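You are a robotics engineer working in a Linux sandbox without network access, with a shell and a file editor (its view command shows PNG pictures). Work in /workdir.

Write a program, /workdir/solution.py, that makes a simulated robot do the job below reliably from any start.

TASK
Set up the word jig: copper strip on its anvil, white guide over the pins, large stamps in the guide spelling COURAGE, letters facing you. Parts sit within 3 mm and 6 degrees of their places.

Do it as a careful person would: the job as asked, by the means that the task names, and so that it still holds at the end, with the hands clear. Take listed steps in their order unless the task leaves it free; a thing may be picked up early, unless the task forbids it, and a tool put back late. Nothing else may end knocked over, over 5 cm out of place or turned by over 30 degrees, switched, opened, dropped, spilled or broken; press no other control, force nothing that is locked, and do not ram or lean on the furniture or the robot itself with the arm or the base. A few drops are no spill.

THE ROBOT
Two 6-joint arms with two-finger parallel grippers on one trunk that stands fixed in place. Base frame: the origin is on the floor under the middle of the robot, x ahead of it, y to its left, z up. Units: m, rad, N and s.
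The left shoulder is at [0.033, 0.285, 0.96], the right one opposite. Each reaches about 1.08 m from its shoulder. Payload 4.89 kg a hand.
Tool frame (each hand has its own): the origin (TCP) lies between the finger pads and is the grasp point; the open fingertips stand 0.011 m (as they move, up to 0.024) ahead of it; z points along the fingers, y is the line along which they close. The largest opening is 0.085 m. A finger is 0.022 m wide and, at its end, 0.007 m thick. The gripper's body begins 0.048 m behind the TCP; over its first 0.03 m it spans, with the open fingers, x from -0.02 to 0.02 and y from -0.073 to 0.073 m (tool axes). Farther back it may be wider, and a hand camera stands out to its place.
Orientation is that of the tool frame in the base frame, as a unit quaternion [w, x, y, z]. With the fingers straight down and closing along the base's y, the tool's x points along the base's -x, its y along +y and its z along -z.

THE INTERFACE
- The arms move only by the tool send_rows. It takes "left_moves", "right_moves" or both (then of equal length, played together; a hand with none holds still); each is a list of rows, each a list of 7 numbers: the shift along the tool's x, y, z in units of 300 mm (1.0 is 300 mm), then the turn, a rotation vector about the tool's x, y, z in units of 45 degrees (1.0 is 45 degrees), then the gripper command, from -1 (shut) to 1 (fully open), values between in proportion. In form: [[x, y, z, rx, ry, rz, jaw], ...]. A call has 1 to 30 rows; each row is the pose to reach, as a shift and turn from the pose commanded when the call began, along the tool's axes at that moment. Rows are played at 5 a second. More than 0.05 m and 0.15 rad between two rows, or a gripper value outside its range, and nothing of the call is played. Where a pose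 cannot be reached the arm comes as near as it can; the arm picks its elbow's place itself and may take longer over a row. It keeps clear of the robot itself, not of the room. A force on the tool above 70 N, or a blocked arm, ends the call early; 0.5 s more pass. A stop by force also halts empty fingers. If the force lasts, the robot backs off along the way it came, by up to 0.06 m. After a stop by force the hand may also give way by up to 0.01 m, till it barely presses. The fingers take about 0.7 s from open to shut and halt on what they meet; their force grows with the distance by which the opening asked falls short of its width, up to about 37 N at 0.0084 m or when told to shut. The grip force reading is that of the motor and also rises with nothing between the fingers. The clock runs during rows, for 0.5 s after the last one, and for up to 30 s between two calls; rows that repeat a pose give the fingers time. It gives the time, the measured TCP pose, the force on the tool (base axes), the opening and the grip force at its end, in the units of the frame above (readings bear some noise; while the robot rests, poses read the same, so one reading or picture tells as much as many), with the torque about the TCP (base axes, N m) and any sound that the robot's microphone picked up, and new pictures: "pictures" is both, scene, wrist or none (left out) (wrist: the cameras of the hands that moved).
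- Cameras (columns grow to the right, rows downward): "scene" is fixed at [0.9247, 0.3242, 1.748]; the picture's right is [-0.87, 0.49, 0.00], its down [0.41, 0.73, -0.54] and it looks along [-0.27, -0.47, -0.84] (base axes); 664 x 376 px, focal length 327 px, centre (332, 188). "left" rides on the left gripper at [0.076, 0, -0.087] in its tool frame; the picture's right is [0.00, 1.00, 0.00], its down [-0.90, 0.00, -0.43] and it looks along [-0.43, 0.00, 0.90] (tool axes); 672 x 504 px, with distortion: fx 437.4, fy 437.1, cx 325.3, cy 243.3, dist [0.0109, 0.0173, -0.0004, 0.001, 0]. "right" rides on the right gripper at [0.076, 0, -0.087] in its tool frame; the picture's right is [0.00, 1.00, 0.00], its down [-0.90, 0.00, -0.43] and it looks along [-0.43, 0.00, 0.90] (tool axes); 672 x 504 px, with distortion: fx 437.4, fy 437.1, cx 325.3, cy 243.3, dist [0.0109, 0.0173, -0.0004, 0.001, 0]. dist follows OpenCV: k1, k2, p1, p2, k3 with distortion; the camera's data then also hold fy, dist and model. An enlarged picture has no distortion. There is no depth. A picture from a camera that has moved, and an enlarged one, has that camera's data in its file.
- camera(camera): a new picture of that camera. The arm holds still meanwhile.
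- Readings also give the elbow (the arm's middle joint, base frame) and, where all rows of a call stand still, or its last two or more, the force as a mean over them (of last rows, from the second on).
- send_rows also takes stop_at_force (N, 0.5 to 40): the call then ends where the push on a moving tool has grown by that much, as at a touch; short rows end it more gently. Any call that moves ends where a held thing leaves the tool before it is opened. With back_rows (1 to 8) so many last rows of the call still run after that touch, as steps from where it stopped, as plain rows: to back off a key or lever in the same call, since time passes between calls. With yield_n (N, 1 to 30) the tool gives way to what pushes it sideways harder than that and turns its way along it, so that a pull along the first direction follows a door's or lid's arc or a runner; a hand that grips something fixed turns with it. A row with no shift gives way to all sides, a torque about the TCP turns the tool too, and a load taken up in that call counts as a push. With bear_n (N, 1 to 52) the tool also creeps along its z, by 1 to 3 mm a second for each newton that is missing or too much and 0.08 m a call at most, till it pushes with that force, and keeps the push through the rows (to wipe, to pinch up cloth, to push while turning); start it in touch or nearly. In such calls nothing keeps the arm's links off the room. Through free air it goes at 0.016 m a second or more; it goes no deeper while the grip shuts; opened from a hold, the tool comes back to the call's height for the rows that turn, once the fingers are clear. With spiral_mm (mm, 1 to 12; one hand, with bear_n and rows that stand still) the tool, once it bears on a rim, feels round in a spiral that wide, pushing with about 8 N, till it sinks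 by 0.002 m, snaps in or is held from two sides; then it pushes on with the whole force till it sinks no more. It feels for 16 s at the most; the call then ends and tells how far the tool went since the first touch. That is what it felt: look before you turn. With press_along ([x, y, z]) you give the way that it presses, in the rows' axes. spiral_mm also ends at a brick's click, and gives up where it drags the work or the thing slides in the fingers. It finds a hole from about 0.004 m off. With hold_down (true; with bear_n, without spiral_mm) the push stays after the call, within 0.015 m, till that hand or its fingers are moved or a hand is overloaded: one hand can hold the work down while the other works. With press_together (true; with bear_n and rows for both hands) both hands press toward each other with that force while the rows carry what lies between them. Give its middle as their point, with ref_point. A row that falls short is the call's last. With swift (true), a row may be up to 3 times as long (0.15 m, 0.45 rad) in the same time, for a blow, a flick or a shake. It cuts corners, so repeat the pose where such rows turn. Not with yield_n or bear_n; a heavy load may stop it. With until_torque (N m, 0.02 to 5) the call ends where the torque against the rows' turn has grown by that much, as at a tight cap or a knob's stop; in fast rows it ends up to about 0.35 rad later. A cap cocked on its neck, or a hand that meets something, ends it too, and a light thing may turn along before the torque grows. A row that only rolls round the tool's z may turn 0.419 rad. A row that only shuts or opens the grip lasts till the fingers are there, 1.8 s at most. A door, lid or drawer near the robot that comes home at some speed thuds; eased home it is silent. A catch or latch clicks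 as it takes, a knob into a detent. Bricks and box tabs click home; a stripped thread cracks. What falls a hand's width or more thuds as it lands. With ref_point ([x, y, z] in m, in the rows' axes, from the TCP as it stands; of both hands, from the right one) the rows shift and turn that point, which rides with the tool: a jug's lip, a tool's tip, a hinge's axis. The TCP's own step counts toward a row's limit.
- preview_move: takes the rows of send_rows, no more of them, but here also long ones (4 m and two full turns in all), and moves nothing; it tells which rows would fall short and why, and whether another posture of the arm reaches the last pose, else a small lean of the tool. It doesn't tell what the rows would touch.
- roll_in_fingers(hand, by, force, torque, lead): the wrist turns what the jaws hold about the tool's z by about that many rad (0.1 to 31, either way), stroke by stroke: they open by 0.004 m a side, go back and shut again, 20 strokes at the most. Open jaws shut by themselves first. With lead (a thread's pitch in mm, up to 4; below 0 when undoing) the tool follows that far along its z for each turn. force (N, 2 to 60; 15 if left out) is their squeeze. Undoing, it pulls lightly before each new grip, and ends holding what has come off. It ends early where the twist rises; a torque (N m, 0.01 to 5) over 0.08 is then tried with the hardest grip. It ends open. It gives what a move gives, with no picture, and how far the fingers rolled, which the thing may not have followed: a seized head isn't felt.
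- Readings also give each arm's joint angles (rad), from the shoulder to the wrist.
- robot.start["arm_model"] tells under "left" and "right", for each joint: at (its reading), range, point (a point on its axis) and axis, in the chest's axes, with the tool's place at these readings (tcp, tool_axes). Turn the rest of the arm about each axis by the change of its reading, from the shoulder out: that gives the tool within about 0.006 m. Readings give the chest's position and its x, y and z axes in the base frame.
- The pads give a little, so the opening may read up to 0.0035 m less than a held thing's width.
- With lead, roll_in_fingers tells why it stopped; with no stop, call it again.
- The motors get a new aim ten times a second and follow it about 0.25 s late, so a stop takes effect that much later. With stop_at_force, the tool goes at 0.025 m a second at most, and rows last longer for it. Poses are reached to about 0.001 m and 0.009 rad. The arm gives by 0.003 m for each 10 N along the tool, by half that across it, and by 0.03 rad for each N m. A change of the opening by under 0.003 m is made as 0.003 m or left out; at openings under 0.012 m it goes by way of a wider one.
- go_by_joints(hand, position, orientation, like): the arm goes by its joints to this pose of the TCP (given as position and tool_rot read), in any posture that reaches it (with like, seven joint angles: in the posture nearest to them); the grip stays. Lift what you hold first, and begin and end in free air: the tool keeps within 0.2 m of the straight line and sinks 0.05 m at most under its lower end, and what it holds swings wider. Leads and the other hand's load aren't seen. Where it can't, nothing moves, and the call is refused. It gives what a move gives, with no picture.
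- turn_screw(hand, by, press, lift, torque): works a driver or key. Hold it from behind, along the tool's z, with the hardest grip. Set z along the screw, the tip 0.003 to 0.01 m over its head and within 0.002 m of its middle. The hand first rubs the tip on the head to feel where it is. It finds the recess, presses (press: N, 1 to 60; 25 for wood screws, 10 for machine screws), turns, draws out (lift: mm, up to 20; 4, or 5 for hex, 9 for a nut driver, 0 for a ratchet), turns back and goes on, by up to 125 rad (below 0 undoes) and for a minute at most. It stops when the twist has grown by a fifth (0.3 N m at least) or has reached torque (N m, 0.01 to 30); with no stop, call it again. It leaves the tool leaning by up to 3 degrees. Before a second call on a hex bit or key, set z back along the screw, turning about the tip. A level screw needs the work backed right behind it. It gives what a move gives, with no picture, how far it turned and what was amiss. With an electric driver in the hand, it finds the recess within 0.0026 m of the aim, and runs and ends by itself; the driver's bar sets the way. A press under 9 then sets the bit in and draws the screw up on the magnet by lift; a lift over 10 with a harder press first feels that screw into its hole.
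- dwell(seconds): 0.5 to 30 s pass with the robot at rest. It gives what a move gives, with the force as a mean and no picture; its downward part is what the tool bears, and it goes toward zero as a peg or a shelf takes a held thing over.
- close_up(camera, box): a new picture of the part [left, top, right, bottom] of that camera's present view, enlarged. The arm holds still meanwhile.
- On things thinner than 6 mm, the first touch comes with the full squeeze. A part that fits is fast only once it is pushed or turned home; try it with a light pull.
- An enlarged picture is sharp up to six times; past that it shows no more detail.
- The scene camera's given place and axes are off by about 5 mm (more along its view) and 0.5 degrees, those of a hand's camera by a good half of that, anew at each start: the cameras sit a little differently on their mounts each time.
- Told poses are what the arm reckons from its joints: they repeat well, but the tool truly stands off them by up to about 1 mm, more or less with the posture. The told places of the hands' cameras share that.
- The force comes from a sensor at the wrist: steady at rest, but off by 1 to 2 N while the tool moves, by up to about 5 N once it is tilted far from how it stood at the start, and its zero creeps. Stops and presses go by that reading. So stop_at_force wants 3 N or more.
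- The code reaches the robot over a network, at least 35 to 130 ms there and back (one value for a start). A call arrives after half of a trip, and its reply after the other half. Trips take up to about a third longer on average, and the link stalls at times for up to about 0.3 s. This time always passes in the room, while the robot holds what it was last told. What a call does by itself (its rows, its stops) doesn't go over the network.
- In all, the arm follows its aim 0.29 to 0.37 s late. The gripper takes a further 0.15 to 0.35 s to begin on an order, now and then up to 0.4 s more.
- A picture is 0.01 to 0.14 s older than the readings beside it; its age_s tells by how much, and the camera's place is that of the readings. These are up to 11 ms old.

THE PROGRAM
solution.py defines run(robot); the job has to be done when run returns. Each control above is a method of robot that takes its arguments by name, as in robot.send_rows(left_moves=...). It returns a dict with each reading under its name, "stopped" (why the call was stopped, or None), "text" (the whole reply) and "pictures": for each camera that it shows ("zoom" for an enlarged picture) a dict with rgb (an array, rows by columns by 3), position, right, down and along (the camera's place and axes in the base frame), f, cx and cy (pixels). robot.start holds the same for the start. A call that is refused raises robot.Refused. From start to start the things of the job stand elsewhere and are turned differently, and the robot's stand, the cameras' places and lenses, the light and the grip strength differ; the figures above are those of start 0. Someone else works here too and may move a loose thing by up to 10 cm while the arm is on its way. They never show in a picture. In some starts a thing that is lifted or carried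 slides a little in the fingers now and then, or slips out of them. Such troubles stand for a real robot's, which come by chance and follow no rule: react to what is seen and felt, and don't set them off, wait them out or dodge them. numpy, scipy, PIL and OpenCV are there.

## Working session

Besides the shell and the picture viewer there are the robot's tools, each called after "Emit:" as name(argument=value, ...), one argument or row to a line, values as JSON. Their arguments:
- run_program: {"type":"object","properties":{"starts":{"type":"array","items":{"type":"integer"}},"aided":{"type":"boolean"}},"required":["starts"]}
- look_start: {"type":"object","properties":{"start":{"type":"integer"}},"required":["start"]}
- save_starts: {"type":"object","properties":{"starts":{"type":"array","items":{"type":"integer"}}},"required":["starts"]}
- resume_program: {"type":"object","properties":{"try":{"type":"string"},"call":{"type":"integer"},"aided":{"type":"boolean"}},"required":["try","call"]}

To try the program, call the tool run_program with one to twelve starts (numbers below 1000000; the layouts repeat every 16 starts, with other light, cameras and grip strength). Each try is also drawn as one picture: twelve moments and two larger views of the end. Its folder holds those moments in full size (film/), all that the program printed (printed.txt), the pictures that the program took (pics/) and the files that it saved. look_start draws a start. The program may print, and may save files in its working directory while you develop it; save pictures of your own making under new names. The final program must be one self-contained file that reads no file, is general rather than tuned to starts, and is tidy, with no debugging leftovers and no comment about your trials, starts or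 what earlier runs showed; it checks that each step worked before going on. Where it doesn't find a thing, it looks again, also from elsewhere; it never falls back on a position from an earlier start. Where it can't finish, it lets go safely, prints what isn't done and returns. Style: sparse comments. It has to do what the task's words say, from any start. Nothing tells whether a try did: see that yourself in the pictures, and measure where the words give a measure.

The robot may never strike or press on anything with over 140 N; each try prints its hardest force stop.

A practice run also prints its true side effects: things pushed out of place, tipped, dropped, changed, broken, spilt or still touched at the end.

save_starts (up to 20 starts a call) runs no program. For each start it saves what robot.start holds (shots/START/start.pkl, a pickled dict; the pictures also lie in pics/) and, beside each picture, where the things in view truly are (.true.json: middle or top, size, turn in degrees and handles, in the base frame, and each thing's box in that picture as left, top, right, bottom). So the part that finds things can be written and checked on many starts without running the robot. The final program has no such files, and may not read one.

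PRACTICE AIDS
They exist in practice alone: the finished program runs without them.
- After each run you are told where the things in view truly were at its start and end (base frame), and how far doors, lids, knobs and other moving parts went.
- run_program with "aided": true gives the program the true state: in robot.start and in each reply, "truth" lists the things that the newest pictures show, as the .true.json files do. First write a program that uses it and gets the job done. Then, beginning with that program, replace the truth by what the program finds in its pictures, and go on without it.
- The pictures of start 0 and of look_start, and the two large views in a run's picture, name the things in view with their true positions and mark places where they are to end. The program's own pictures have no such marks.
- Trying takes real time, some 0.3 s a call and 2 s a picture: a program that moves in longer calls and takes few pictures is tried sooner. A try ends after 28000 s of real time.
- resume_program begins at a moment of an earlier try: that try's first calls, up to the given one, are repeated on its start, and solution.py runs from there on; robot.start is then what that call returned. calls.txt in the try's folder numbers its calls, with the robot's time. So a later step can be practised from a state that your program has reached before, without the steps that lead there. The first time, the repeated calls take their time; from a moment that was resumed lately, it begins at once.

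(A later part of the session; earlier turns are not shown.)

View /workdir/tmp/scenes0.png

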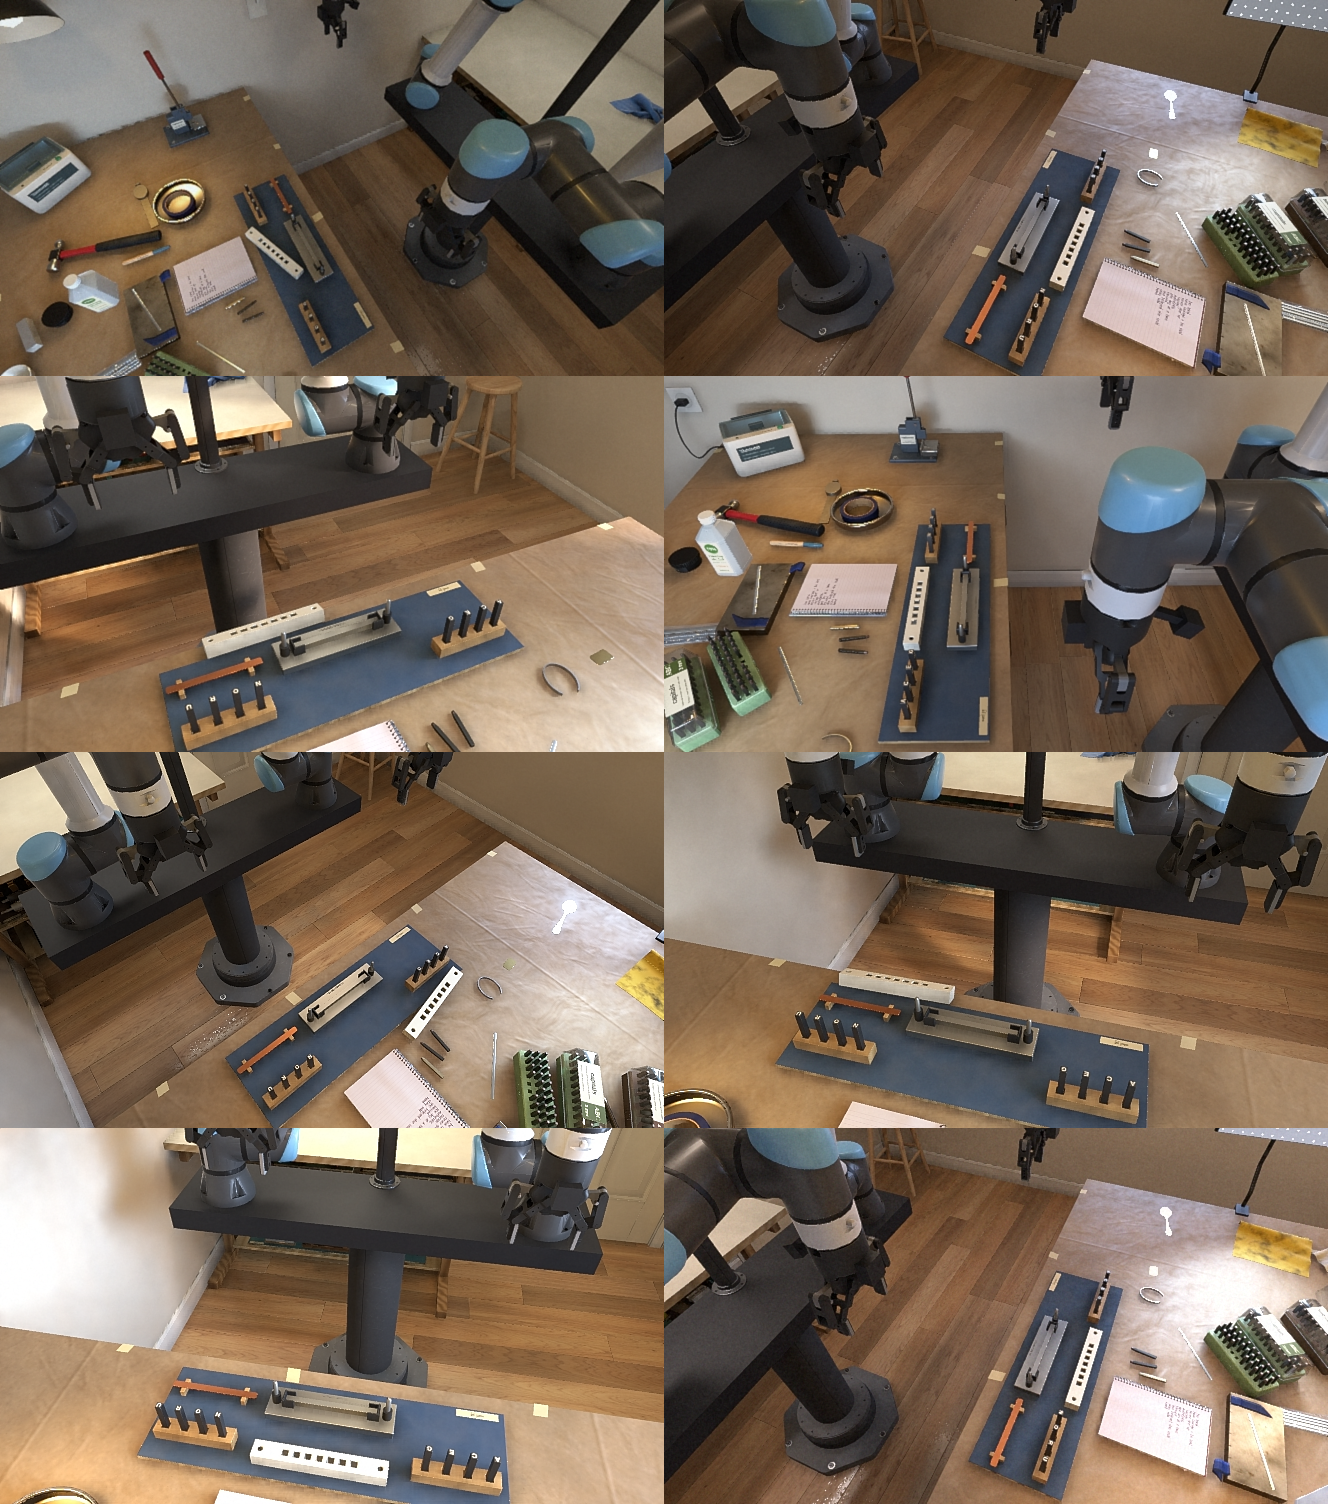

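View /workdir/tmp/scenes1.png

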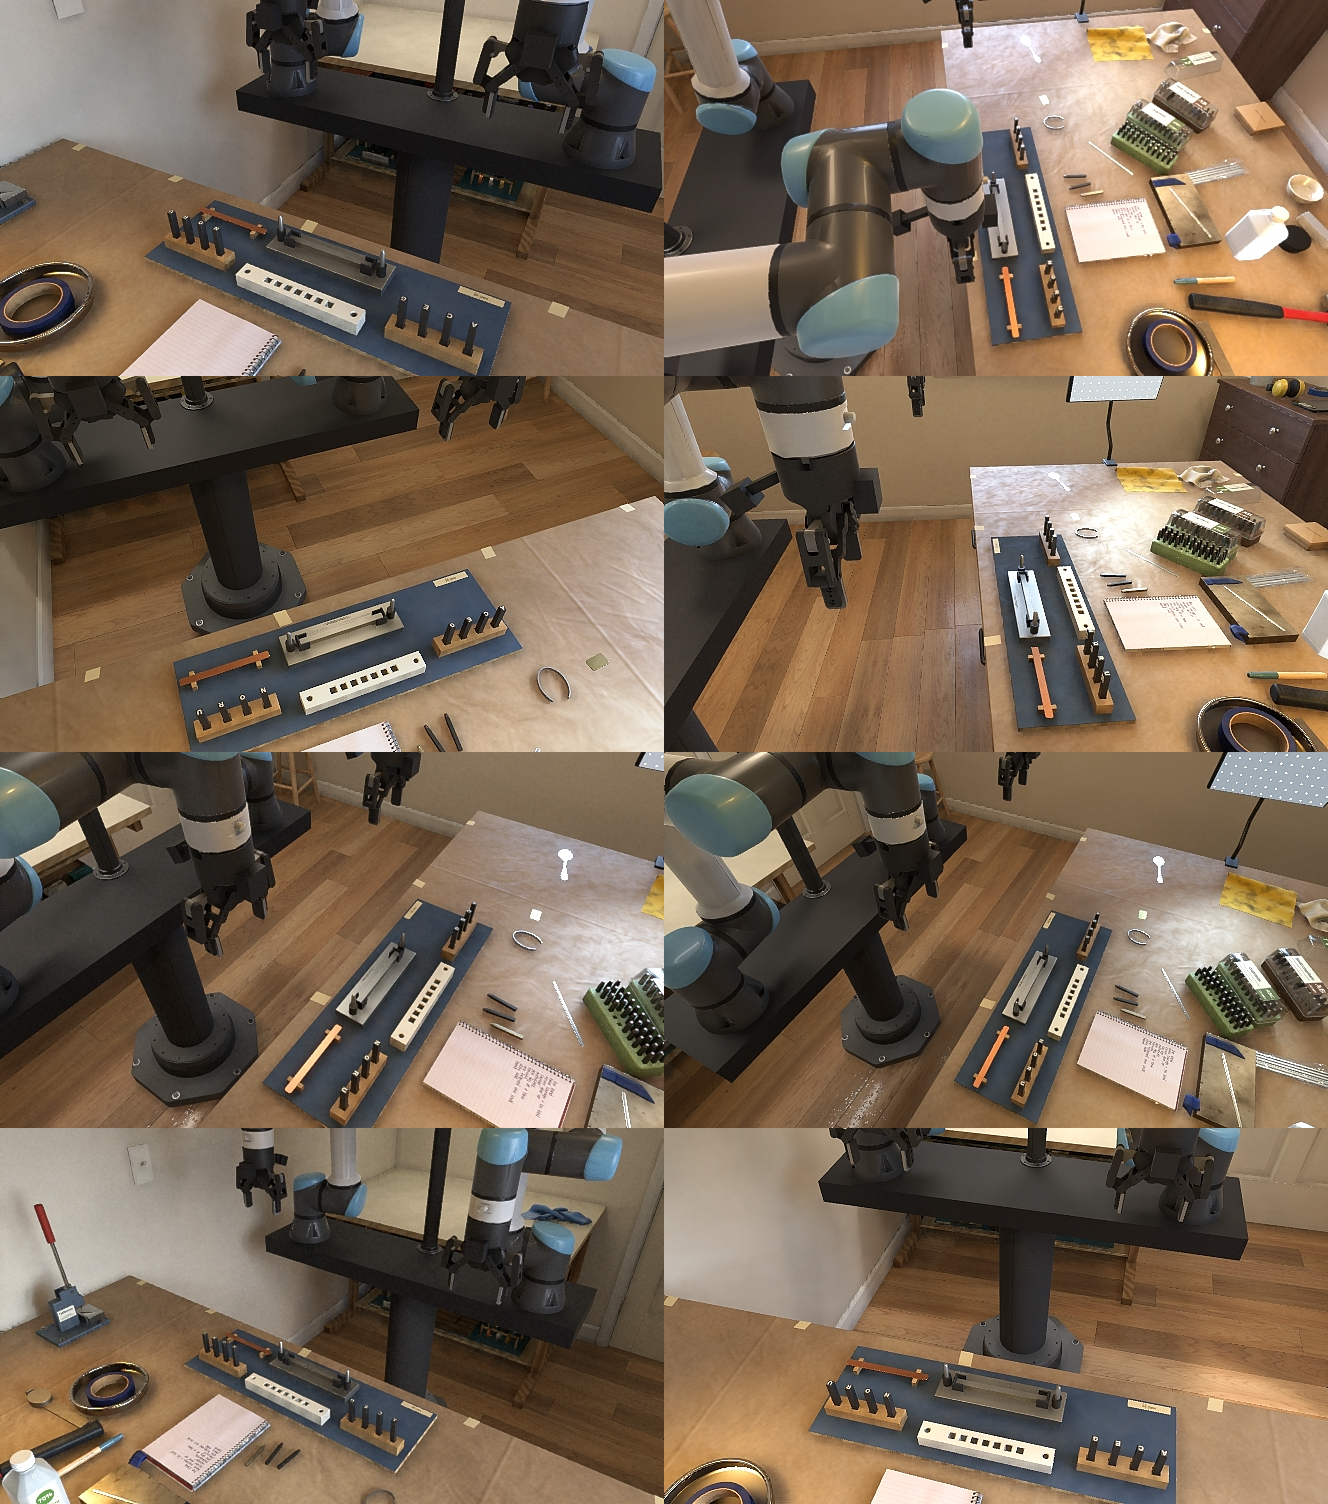

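```bash
cd /workdir; python3 -c "
import json,pickle
for s in range(9,16):
    d=pickle.load(open(f'shots/{s}/start.pkl','rb'))
    print('==',s,d['left_position'],d['right_position'],d['pictures']['scene']['position'], d['pictures']['scene']['f'])
    seen=set()
    for c in ['scene','left','right']:
        t=json.load(open(f'shots/{s}/pics/000_{c}.true.json'))
        for o in t['things']:
            k=(o['name'],tuple(o.get('centre',[])))
            if k in seen: continue
            seen.add(k)
            if 'size' not in o: print('  ',o); continue
            if 'large' in o['name']: continue
            print('  ',o['name'],o['centre'],o['size'],o['yaw'],o['tilt'],{k:v for k,v in o.items() if k not in ('name','centre','size','yaw','tilt','box','foot_top_z')})
"
python3 -c "
import pickle,cv2,numpy as np
ims=[]
for s in [2,5,8,10]:
  d=pickle.load(open(f'shots/{s}/start.pkl','rb'))['pictures']
  ims.append(np.hstack([d['right']['rgb'],d['left']['rgb']]))
cv2.imwrite(f'tmp/w.png',np.vstack(ims[:3])[...,::-1])
"
```

```text
== 9 [0.6688, 0.3197, 1.0805] [0.6099, -0.2477, 1.0866] [ 0.6233 -0.5166  1.6429] 392.2
   copper strip [0.69, -0.258, 0.822] [0.152, 0.013, 0.002] -90.0 0 {}
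   stamp guide [0.795, -0.05, 0.821] [0.212, 0.03, 0.024] -90.0 0 {}
   spare letter stamp [0.78, -0.21, 0.846] [0.01, 0.01, 0.075] -90.0 0 {}
   word jig [0.695, -0.05, 0.842] [0.216, 0.06, 0.067] -90.0 0 {}
   brass key tag [0.895, 0.35, 0.801] [0.038, 0.022, 0.001] -85.0 0 {}
   blue work board [0.735, -0.05, 0.815] [0.58, 0.19, 0.031] -90.0 0 {}
   finished cuff bracelet [0.902, 0.25, 0.803] [0.059, 0.05, 0.006] -10.0 0 {}
   {'name': 'stock drawer', 'centre': [0.805, 0.415, 0.674], 'handles': [[0.598, 0.415, 0.7]], 'moves': 'slides', 'axis': [-1.0, 0.0, 0.0], 'now': 0.0, 'shut_open': [0.0, 0.33]}
== 10 [0.6014, 0.3792, 1.0854] [0.5368, -0.162, 1.1471] [ 1.161  -0.0757  1.5858] 493.6
   copper strip [0.74, -0.108, 0.822] [0.152, 0.013, 0.002] -90.0 0 {}
   stamp guide [0.845, 0.1, 0.821] [0.212, 0.03, 0.024] -90.0 0 {}
   word jig [0.745, 0.1, 0.842] [0.216, 0.06, 0.067] -90.0 0 {}
   spare letter stamp [0.83, -0.06, 0.846] [0.01, 0.01, 0.075] -90.0 0 {}
   blue work board [0.785, 0.1, 0.815] [0.58, 0.19, 0.031] -90.0 0 {}
   finished cuff bracelet [0.952, 0.401, 0.803] [0.059, 0.05, 0.006] -10.0 0 {}
== 11 [0.5798, 0.4364, 1.1371] [0.5305, -0.1806, 1.111] [ 0.6669 -0.5923  1.3981] 433.0
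   copper strip [0.79, -0.108, 0.822] [0.152, 0.013, 0.002] -90.0 0 {}
   stamp guide [0.895, 0.1, 0.821] [0.212, 0.03, 0.024] -90.0 0 {}
== 12 [0.5659, 0.2695, 1.0547] [0.5717, -0.1676, 1.0683] [ 0.9396 -0.4735  1.5009] 444.0
   copper strip [0.69, -0.158, 0.822] [0.152, 0.013, 0.002] -90.0 0 {}
   stamp guide [0.795, 0.05, 0.821] [0.212, 0.03, 0.024] -90.0 0 {}
   spare letter stamp [0.78, -0.11, 0.846] [0.01, 0.01, 0.075] -90.0 0 {}
   word jig [0.695, 0.05, 0.842] [0.216, 0.06, 0.067] -90.0 0 {}
   blue work board [0.735, 0.05, 0.815] [0.58, 0.19, 0.031] -90.0 0 {}
   finished cuff bracelet [0.902, 0.35, 0.803] [0.059, 0.05, 0.006] -10.0 0 {}
   small letter stamp [0.915, 0.153, 0.803] [0.006, 0.006, 0.06] -96.0 90 {}
== 13 [0.4988, 0.2557, 1.1542] [0.5223, -0.2033, 1.1478] [ 0.8527 -0.542   1.5812] 362.0
   copper strip [0.69, -0.258, 0.822] [0.152, 0.013, 0.002] -90.0 0 {}
   stamp guide [0.795, -0.05, 0.821] [0.212, 0.03, 0.024] -90.0 0 {}
   spare letter stamp [0.78, -0.21, 0.846] [0.01, 0.01, 0.075] -90.0 0 {}
   word jig [0.695, -0.05, 0.842] [0.216, 0.06, 0.067] -90.0 0 {}
   blue work board [0.735, -0.05, 0.815] [0.58, 0.19, 0.031] -90.0 0 {}
== 14 [0.6309, 0.4075, 1.0908] [0.5644, -0.1883, 1.1122] [1.4964 0.6647 1.5681] 516.5
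   copper strip [0.74, -0.108, 0.822] [0.152, 0.013, 0.002] -90.0 0 {}
   stamp guide [0.845, 0.1, 0.821] [0.212, 0.03, 0.024] -90.0 0 {}
   spare letter stamp [0.83, -0.06, 0.846] [0.01, 0.01, 0.075] -90.0 0 {}
   word jig [0.745, 0.1, 0.842] [0.216, 0.06, 0.067] -90.0 0 {}
   finished cuff bracelet [0.952, 0.4, 0.803] [0.059, 0.05, 0.006] -10.0 0 {}
   brass key tag [0.945, 0.5, 0.801] [0.038, 0.022, 0.001] -85.0 0 {}
   blue work board [0.785, 0.1, 0.815] [0.58, 0.19, 0.031] -90.0 0 {}
== 15 [0.5305, 0.2865, 1.0811] [0.5392, -0.1535, 1.1138] [1.2395 0.22   1.5272] 511.4
   copper strip [0.74, -0.108, 0.822] [0.152, 0.013, 0.002] -90.0 0 {}
   stamp guide [0.845, 0.1, 0.821] [0.212, 0.03, 0.024] -90.0 0 {}
   word jig [0.745, 0.1, 0.842] [0.216, 0.06, 0.067] -90.0 0 {}
   spare letter stamp [0.83, -0.06, 0.846] [0.01, 0.01, 0.075] -90.0 0 {}
   blue work board [0.785, 0.1, 0.815] [0.58, 0.19, 0.031] -90.0 0 {}
```

View /workdir/tmp/w.png

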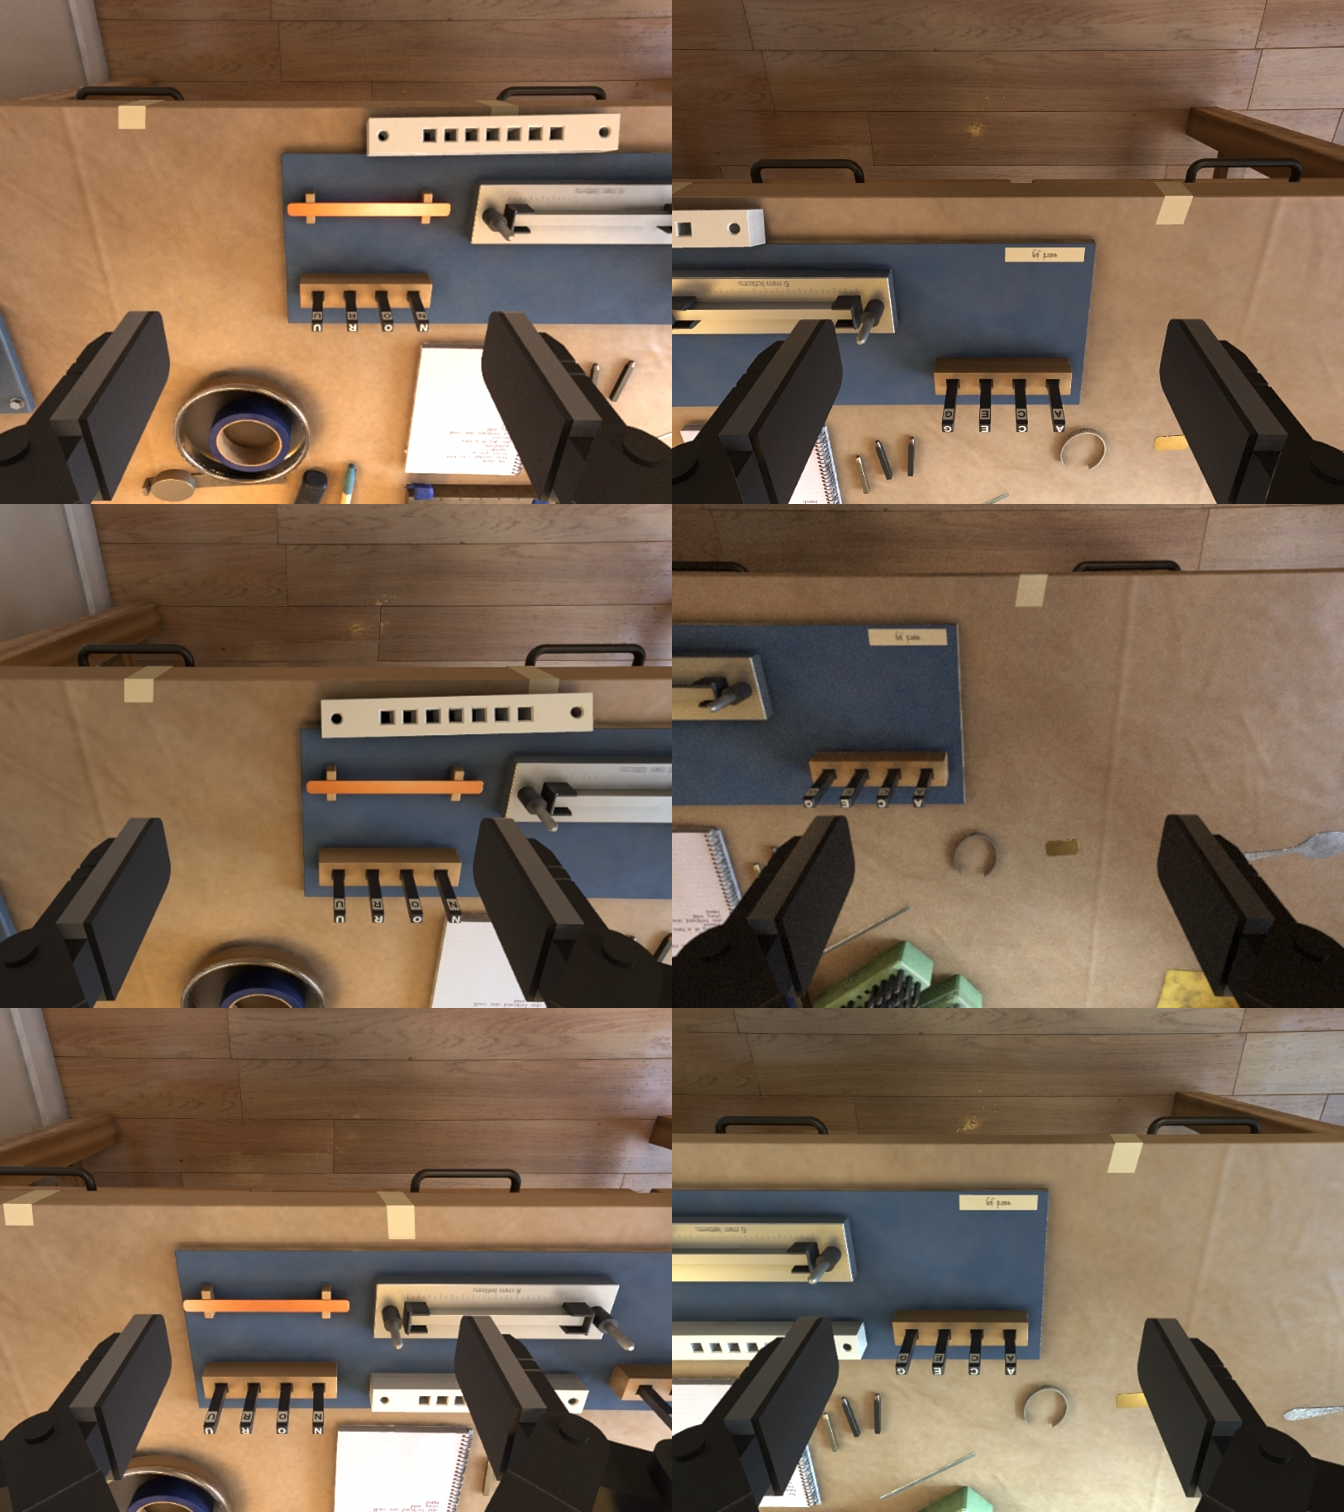

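```bash
cd /workdir; mkdir -p dev; cat > dev/base.py <<'EOF'
import numpy as np, cv2, pickle, time
from scipy.spatial.transform import Rotation as Rot

def q2R(q): return Rot.from_quat([q[1],q[2],q[3],q[0]]).as_matrix()
DOWN=np.diag([-1.,1,-1])
def Rz(a): return Rot.from_euler('z',a).as_matrix()
def Ry(a): return Rot.from_euler('y',a).as_matrix()
def Rx(a): return Rot.from_euler('x',a).as_matrix()
class Arm:
    def __init__(s,robot,side):
        s.r=robot; s.side=side; s.last=robot.start; s.jaw=1.0
        s.p,s.R=s.meas()
    def meas(s):
        return np.array(s.last[s.side+'_position'],float), q2R(s.last[s.side+'_tool_rot'])
    def move(s,p=None,R=None,jaw=None,step=0.04,astep=0.13,hold=1,**kw):
        p=s.p if p is None else np.array(p,float); R=s.R if R is None else R
        if jaw is not None: s.jaw=jaw
        d=s.R.T@(p-s.p); w=Rot.from_matrix(s.R.T@R).as_rotvec()
        n=max(1,int(np.ceil(max(np.linalg.norm(d)/step,np.linalg.norm(w)/astep))))
        if n+hold>30:
            s.move(s.p+(p-s.p)/2,s.R@Rot.from_rotvec(w/2).as_matrix(),None,step,astep,0,**kw)
            return s.move(p,R,None,step,astep,hold,**kw)
        rows=[[*(d*min(1,i/n)/0.3),*(w*min(1,i/n)/(np.pi/4)),s.jaw] for i in range(1,n+1+hold)]
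        rows=[[float(x) for x in r] for r in rows]
        s.last=s.r.send_rows(**{s.side+'_moves':rows},**kw)
        s.p,s.R=p,R
        if s.last['stopped']: s.p,s.R=s.meas()
        return s.last
EOF
cat dev/base.py > solution.py; cat >> solution.py <<'EOF'
def run(robot):
    T={o['name']:o for o in robot.start['truth']} if isinstance(robot.start['truth'],list) else robot.start['truth']
    print(robot.start['truth'])
    J=np.array([0.695,0.05,0.842])
    a=Arm(robot,'right'); l=Arm(robot,'left')
    l.move([0.45,0.45,1.15])
    out=[]
    def shot(p,R,zooms=()):
        r=a.move(p,R,pictures='wrist',hold=2)
        print(r['text']); print('cmd',p, Rot.from_matrix(R.T@a.meas()[1]).as_rotvec())
        out.append(r)
        for b in zooms:
            z=robot.close_up(camera='right',box=b); out.append(z); print(z['text'], {k:(v if k!='rgb' else v.shape) for k,v in z['pictures']['zoom'].items()})
    Z=[[168,100,504,352]]
    shot([J[0],J[1],0.96],DOWN,Z)
    shot([J[0],J[1]-0.085,0.92],DOWN,Z)
    shot([J[0],J[1]+0.085,0.92],DOWN,Z)
    shot([J[0]+0.1,J[1],0.92],DOWN,Z)
    shot([J[0]+0.085,J[1]-0.208,0.95],DOWN,Z)
    shot([J[0],J[1]-0.208,0.92],DOWN,Z)
    shot([J[0],J[1]-0.085,0.93],Rz(np.pi/2)@DOWN,Z)
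    shot([J[0]-0.02,J[1]-0.085,0.91],Ry(-0.7)@DOWN,Z)
    shot([J[0]+0.06,J[1]-0.085,0.95],Ry(0.45)@DOWN,Z)
    shot([J[0]+0.16,J[1]-0.05,0.95],Ry(0.45)@DOWN,Z)
    pickle.dump(out,open('out.pkl','wb'))
EOF
```

```text
(no output)
```

Emit:
run_program(
  starts=[8],
  aided=true,
)

```text
start 8: the program ran to its end; ended at 28 s after 21 calls; force stops 0; side effects: none; picture: runs/003_start8/film.png
truly, at the start (base frame, m): copper strip middle [0.69, -0.158, 0.822], turned -90.0 degrees; stamp guide middle [0.795, 0.05, 0.821], turned -90.0 degrees; large letter stamp middle [0.78, 0.274, 0.846], turned -90.0 degrees; large letter stamp middle [0.78, -0.142, 0.846], turned -90.0 degrees; large letter stamp middle [0.78, -0.206, 0.846], turned -90.0 degrees; large letter stamp middle [0.78, -0.174, 0.846], turned -90.0 degrees; large letter stamp middle [0.78, 0.306, 0.846], turned -90.0 degrees; large letter stamp middle [0.78, 0.21, 0.846], turned -90.0 degrees; large letter stamp middle [0.78, 0.242, 0.846], turned -90.0 degrees; spare letter stamp middle [0.78, -0.11, 0.846], turned -90.0 degrees; word jig middle [0.695, 0.05, 0.842], turned -90.0 degrees; blue work board middle [0.735, 0.05, 0.815], turned -90.0 degrees; finished cuff bracelet middle [0.902, 0.35, 0.803], turned -10.0 degrees; brass key tag middle [0.895, 0.45, 0.801], turned -85.0 degrees
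truly, at the end (base frame, m): copper strip middle [0.69, -0.158, 0.822], turned -90.0 degrees; stamp guide middle [0.795, 0.05, 0.821], turned -90.0 degrees; large letter stamp middle [0.78, 0.274, 0.846], turned -90.0 degrees; large letter stamp middle [0.78, -0.142, 0.846], turned -90.0 degrees; large letter stamp middle [0.78, -0.206, 0.846], turned -90.0 degrees; large letter stamp middle [0.78, -0.174, 0.846], turned -90.0 degrees; large letter stamp middle [0.78, 0.306, 0.846], turned -90.0 degrees; large letter stamp middle [0.78, 0.21, 0.846], turned -90.0 degrees; large letter stamp middle [0.78, 0.242, 0.846], turned -90.0 degrees; spare letter stamp middle [0.78, -0.11, 0.846], turned -90.0 degrees; word jig middle [0.695, 0.05, 0.842], turned -90.0 degrees; blue work board middle [0.735, 0.05, 0.815], turned -90.0 degrees; notebook page middle [0.966, -0.018, 0.811], its own corners [[0.865, 0.057, 0.811], [0.862, -0.089, 0.811], [1.067, -0.093, 0.811], [1.069, 0.053, 0.811]], 100% lying open; spiral notebook middle [0.969, -0.015, 0.807], turned 89.0 degrees; small letter stamp middle [0.92, 0.121, 0.803], turned -82.0 degrees; heart stamp middle [0.945, 0.093, 0.803], turned -87.0 degrees
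truly, parts that move: silverware drawer slides from 0 (shut) to 330 (open) mm: 0 at the start, 0 to 0 on the way, 0 at the end
r_width: 0.0852
left_finger_force: 0.0
left_joint angles: [-0.426, -0.295, 0.0, 1.799, 1.504, 1.571, -0.428]
left_elbow: [-0.049, 0.3629, 1.367]
right_position: [0.7524, -0.0352, 0.9487]
right_tool_rot: [-0.21, -0.001, 0.978, 0.0]
right_ft_force: [1.1, 0.5, 0.3]
right_torque: [-0.05, 0.14, 0.02]
right_gripper_width: 0.0852
right_finger_force: 0.0
right_joint angles: [0.3, 1.25, 0.0, 0.024, 0.867, 1.449, 0.274]
right_elbow: [0.4429, -0.2939, 1.094]
right hand out of reach, approached as far as the arm can: row 9 (row 9: joint 3 at its end (1 is at the shoulder); short by 0.003 m and 0.035 rad)
right joints allow a turn about the tool's z of: [2.793, -3.316]
chest position: [-0.0001, -0.0, 0.9599]
chest axes: [[1.0, 0.0, 0.0], [0.0, 1.0, 0.0], [0.0, 0.0, 1.0]]
cmd [np.float64(0.7549999999999999), np.float64(-0.035), 0.95] [ 0.0004461  -0.02697545 -0.00194908]
2.00 times; it has an f, cx and cy of its own {'position': array([ 0.718 , -0.0356,  1.0578]), 'right': array([-4.0e-04,  1.0e+00,  1.2e-03]), 'down': array([9.998e-01, 3.000e-04, 2.070e-02]), 'along': array([ 0.0207,  0.0012, -0.9998]), 'f': 876.8, 'cx': 314.9, 'cy': 287.2, 'age_s': 0.026, 'rgb': (506, 672, 3)}
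time: 27.4
left_position: [0.4502, 0.4499, 1.1501]
left_tool_rot: [0.0, 0.0, 1.0, 0.0]
left_ft_force: [0.3, -0.2, 0.2]
left_torque: [0.04, 0.06, -0.01]
left_gripper_width: 0.0852
left_finger_force: 0.0
left_joint angles: [-0.426, -0.295, 0.0, 1.799, 1.504, 1.571, -0.428]
left_elbow: [-0.049, 0.3629, 1.367]
right_position: [0.7536, -0.0346, 0.9486]
right_tool_rot: [-0.208, 0.0, 0.978, 0.002]
right_ft_force: [1.2, 0.1, 0.1]
right_torque: [0.0, 0.16, 0.01]
right_gripper_width: 0.0852
right_finger_force: 0.0
right_joint angles: [0.3, 1.251, 0.0, 0.021, 0.871, 1.449, 0.274]
right_elbow: [0.4438, -0.2939, 1.093]
right hand out of reach, approached as far as the arm can: row 1 (row 1: joint 3 at its end (1 is at the shoulder); short by 0.034 m and 0.0 rad)
right joints allow a turn about the tool's z of: [2.793, -3.316]
chest position: [-0.0001, -0.0, 0.9599]
chest axes: [[1.0, 0.0, 0.0], [0.0, 1.0, 0.0], [0.0, 0.0, 1.0]]
cmd [np.float64(0.855), np.float64(0.0), 0.95] [-0.00389982 -0.03088677 -0.00089257]
2.00 times; it has an f, cx and cy of its own {'position': array([ 0.719 , -0.0352,  1.0574]), 'right': array([0.001 , 1.    , 0.0036]), 'down': array([ 0.9997, -0.0011,  0.0252]), 'along': array([ 0.0252,  0.0036, -0.9996]), 'f': 876.8, 'cx': 314.9, 'cy': 287.2, 'age_s': 0.055, 'rgb': (506, 672, 3)}
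```

```bash
cd /workdir/runs/003_start8; ls . pics film; cat calls.txt | cut -c1-200; grep -E "right_position|right_tool_rot|cmd|reach|right_joint" printed.txt; head -c 1500 printed.txt
```

```text
.:
calls.txt
film
film.png
out.pkl
pics
printed.txt
solution.py

film:
00_0s.png
01_0s.png
02_6s.png
03_6s.png
04_13s.png
05_13s.png
06_18s.png
07_18s.png
08_26s.png
09_26s.png
10_28s.png
11_28s.png

pics:
000_left.json
000_left.png
000_right.json
000_right.png
000_scene.json
000_scene.png
002_right.json
002_right.png
003_zoom.json
003_zoom.png
004_right.json
004_right.png
006_zoom.json
006_zoom.png
007_right.json
007_right.png
008_zoom.json
008_zoom.png
009_right.json
009_right.png
010_zoom.json
010_zoom.png
011_right.json
011_right.png
013_zoom.json
013_zoom.png
014_right.json
014_right.png
015_zoom.json
015_zoom.png
016_right.json
016_right.png
018_zoom.json
018_zoom.png
019_right.json
019_right.png
020_zoom.json
020_zoom.png
021_right.json
021_right.png
023_zoom.json
023_zoom.png
024_right.json
024_right.png
025_zoom.json
025_zoom.png
1 2.1 s send_rows
2 4.6 s send_rows
3 4.6 s close_up
4 6.3 s send_rows
5 6.4 s close_up
6 8.5 s send_rows
7 8.6 s close_up
8 10.4 s send_rows
9 10.6 s close_up
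10 12.8 s send_rows
11 12.9 s close_up
12 14.6 s send_rows
13 14.7 s close_up
14 18.4 s send_rows
15 18.4 s close_up
16 22.1 s send_rows
17 22.2 s close_up
18 25.6 s send_rows
19 25.6 s close_up
20 27.4 s send_rows
21 27.5 s close_up
right_position: [0.6952, 0.0504, 0.9596]
right_tool_rot: [0.0, 0.0, 1.0, 0.001]
right_joint angles: [0.466, 0.759, 0.0, 0.983, 1.742, 1.569, 0.466]
cmd [np.float64(0.695), np.float64(0.05), 0.96] [-0.002  0.     0.   ]
right_position: [0.6952, -0.0352, 0.9198]
right_tool_rot: [0.0, 0.0, 1.0, 0.001]
right_joint angles: [0.363, 0.663, 0.0, 1.255, 1.918, 1.569, 0.363]
cmd [np.float64(0.695), np.float64(-0.035), 0.92] [-0.002  0.     0.   ]
right_position: [0.6947, 0.1351, 0.9195]
right_tool_rot: [0.0, 0.0, 1.0, 0.001]
right_joint angles: [0.559, 0.941, 0.0, 0.756, 1.696, 1.571, 0.559]
cmd [np.float64(0.695), np.float64(0.135), 0.92] [-0.002  0.     0.   ]
right_position: [0.795, 0.0503, 0.9202]
right_tool_rot: [0.0, 0.0, 1.0, 0.001]
right_joint angles: [0.415, 1.056, 0.0, 0.532, 1.59, 1.569, 0.414]
cmd [np.float64(0.7949999999999999), np.float64(0.05), 0.92] [-0.002  0.     0.   ]
right_position: [0.7804, -0.158, 0.9496]
right_tool_rot: [0.0, 0.0, 1.0, 0.001]
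right_joint angles: [0.173, 0.7, 0.0, 1.11, 1.812, 1.569, 0.173]
cmd [np.float64(0.7799999999999999), np.float64(-0.15799999999999997), 0.95] [-0.002  0.     0.   ]
right_position: [0.6949, -0.1581, 0.9199]
right_tool_rot: [0.0, 0.0, 1.0, 0.001]
right_joint angles: [0.194, 0.536, 0.0, 1.464, 2.002, 1.569, 0.194]
cmd [np.float64(0.695), np.float64(-0.15799999999999997), 0.92] [-0.002  0.     0.   ]
right_position: [0.6957, -0.0348, 0.9299]
right_tool_rot: [0.001, 0.708, -0.707, 0.002]
right_joint angles: [0.365, 0.658, 0.0, 1.237, 1.894, 1.576, -1.208]
cmd [np.float64(0.695), np.float64(-0.035), 0.93] [ 0.00141342  0.00424027 -0.00141342]
right_position: [0.6753, -0.035, 0.9099]
right_tool_rot: [0.343, -0.002, 0.939, 0.001]
right_joint angles: [0.471, 0.574, 0.0, 1.798, 3.018, 1.866, 0.367]
cmd [np.float64(0.6749999999999999), np.float64(-0.035), 0.91] [-0.00325136 -0.00044774 -0.00307266]
right_position: [0.7524, -0.0352, 0.9487]
right_tool_rot: [-0.21, -0.001, 0.978, 0.0]
right_joint angles: [0.3, 1.25, 0.0, 0.024, 0.867, 1.449, 0.274]
right hand out of reach, approached as far as the arm can: row 9 (row 9: joint 3 at its end (1 is at the shoulder); short by 0.003 m and 0.035 rad)
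cmd [np.float64(0.7549999999999999), np.float64(-0.035), 0.95] [ 0.0004461  -0.02697545 -0.00194908]
right_position: [0.7536, -0.0346, 0.9486]
right_tool_rot: [-0.208, 0.0, 0.978, 0.002]
right_joint angles: [0.3, 1.251, 0.0, 0.021, 0.871, 1.449, 0.274]
right hand out of reach, approached as far as the arm can: row 1 (row 1: joint 3 at its end (1 is at the shoulder); short by 0.034 m and 0.0 rad)
cmd [np.float64(0.855), np.float64(0.0), 0.95] [-0.00389982 -0.03088677 -0.00089257]
[{'name': 'copper strip', 'centre': [0.69, -0.158, 0.822], 'size': [0.152, 0.013, 0.002], 'yaw': -90.0, 'tilt': 0, 'foot_top_z': [0.821, 0.823]}, {'name': 'stamp guide', 'centre': [0.795, 0.05, 0.821], 'size': [0.212, 0.03, 0.024], 'yaw': -90.0, 'tilt': 0, 'foot_top_z': [0.809, 0.833]}, {'name': 'large letter stamp', 'centre': [0.78, 0.274, 0.846], 'size': [0.01, 0.01, 0.075], 'yaw': -90.0, 'tilt': 0, 'foot_top_z': [0.809, 0.884]}, {'name': 'large letter stamp', 'centre': [0.78, -0.142, 0.846], 'size': [0.01, 0.01, 0.075], 'yaw': -90.0, 'tilt': 0, 'foot_top_z': [0.809, 0.884]}, {'name': 'large letter stamp', 'centre': [0.78, -0.206, 0.846], 'size': [0.01, 0.01, 0.075], 'yaw': -90.0, 'tilt': 0, 'foot_top_z': [0.809, 0.884]}, {'name': 'large letter stamp', 'centre': [0.78, -0.174, 0.846], 'size': [0.01, 0.01, 0.075], 'yaw': -90.0, 'tilt': 0, 'foot_top_z': [0.809, 0.884]}, {'name': 'large letter stamp', 'centre': [0.78, 0.306, 0.846], 'size': [0.01, 0.01, 0.075], 'yaw': -90.0, 'tilt': 0, 'foot_top_z': [0.809, 0.884]}, {'name': 'large letter stamp', 'centre': [0.78, 0.21, 0.846], 'size': [0.01, 0.01, 0.075], 'yaw': -90.0, 'tilt': 0, 'foot_top_z': [0.809, 0.884]}, {'name': 'large letter stamp', 'centre': [0.78, 0.242, 0.846], 'size': [0.01, 0.01, 0.075], 'yaw': -90.0, 'tilt': 0, 'foot_top_z': [0.809,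 0.884]}, {'name': 'spare letter stamp', 'centre': [0.78, -0.11, 0.846], 'size': [0.01, 0.01, 0.075], 'yaw': -90.0, 'tilt': 0, 'foot_top_z': [0.809, 0.884]}, {'name': 'word jig', 'cent
```

View /workdir/runs/003_start8/film.png

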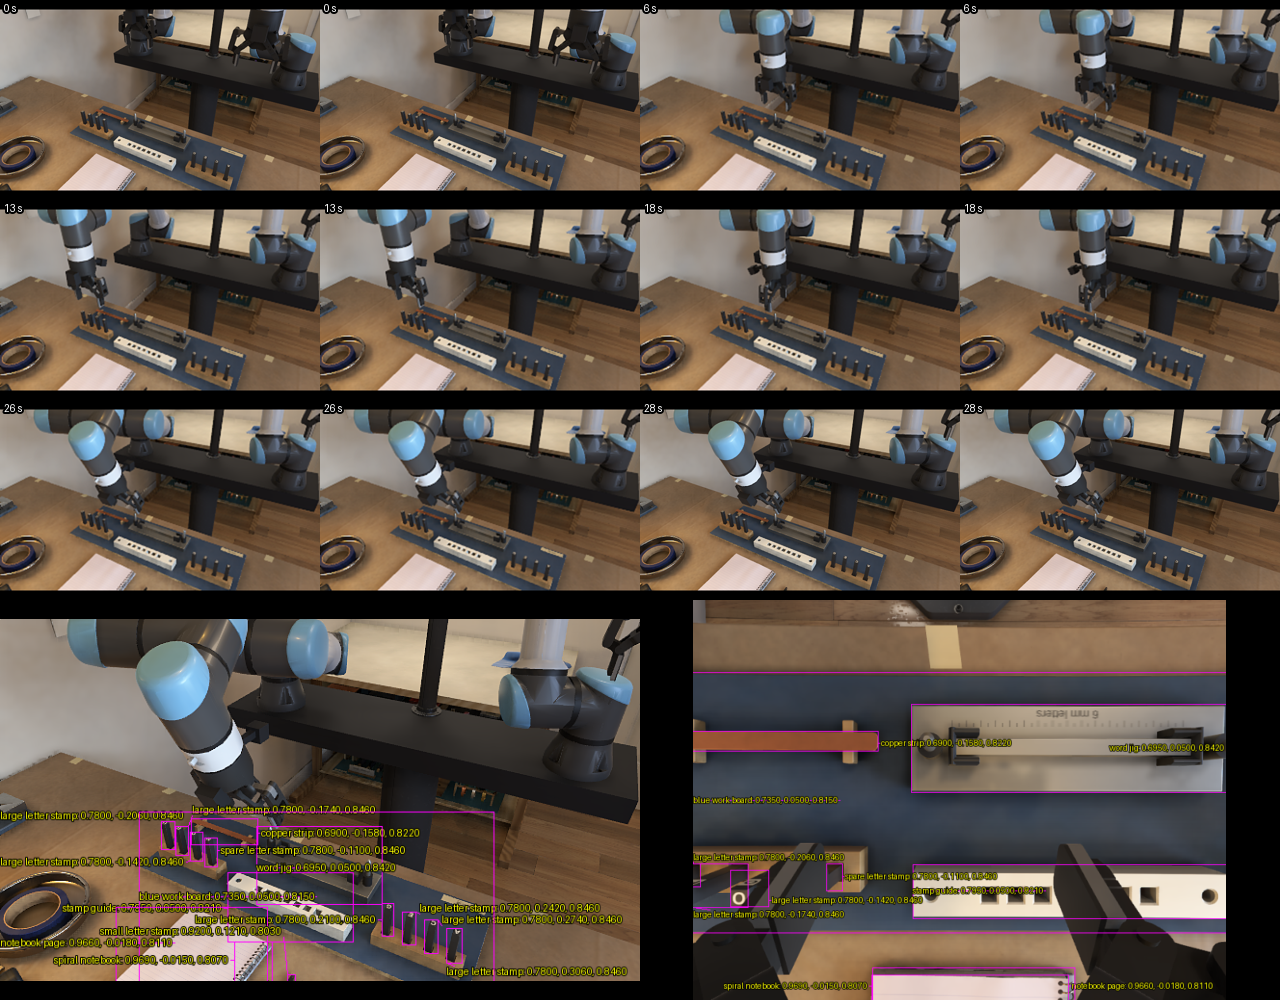

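```bash
cd /workdir; cat > dev/mont.py <<'EOF'
import sys,cv2,numpy as np
def mont(files,out,cols=2,size=None):
    ims=[cv2.imread(f) if isinstance(f,str) else f for f in files]
    if size: ims=[cv2.resize(i,(size,int(i.shape[0]*size/i.shape[1])),interpolation=cv2.INTER_AREA) for i in ims]
    h=max(i.shape[0] for i in ims); w=max(i.shape[1] for i in ims)
    rows=-(-len(ims)//cols); M=np.zeros((rows*h,cols*w,3),np.uint8)
    for k,i in enumerate(ims):
        if i.ndim==2: i=cv2.cvtColor(i,cv2.COLOR_GRAY2BGR)
        M[k//cols*h:k//cols*h+i.shape[0],k%cols*w:k%cols*w+i.shape[1]]=i
    cv2.imwrite(out,M)
if __name__=='__main__':
    mont(sys.argv[4:],sys.argv[1],int(sys.argv[2]),int(sys.argv[3]) or None)
EOF
P=runs/003_start8/pics; python3 dev/mont.py tmp/a.png 2 0 $P/002_right.png $P/006_zoom.png $P/008_zoom.png $P/010_zoom.png; python3 dev/mont.py tmp/b.png 2 0 $P/013_zoom.png $P/015_zoom.png $P/018_zoom.png $P/020_zoom.png
```

```text
(no output)
```

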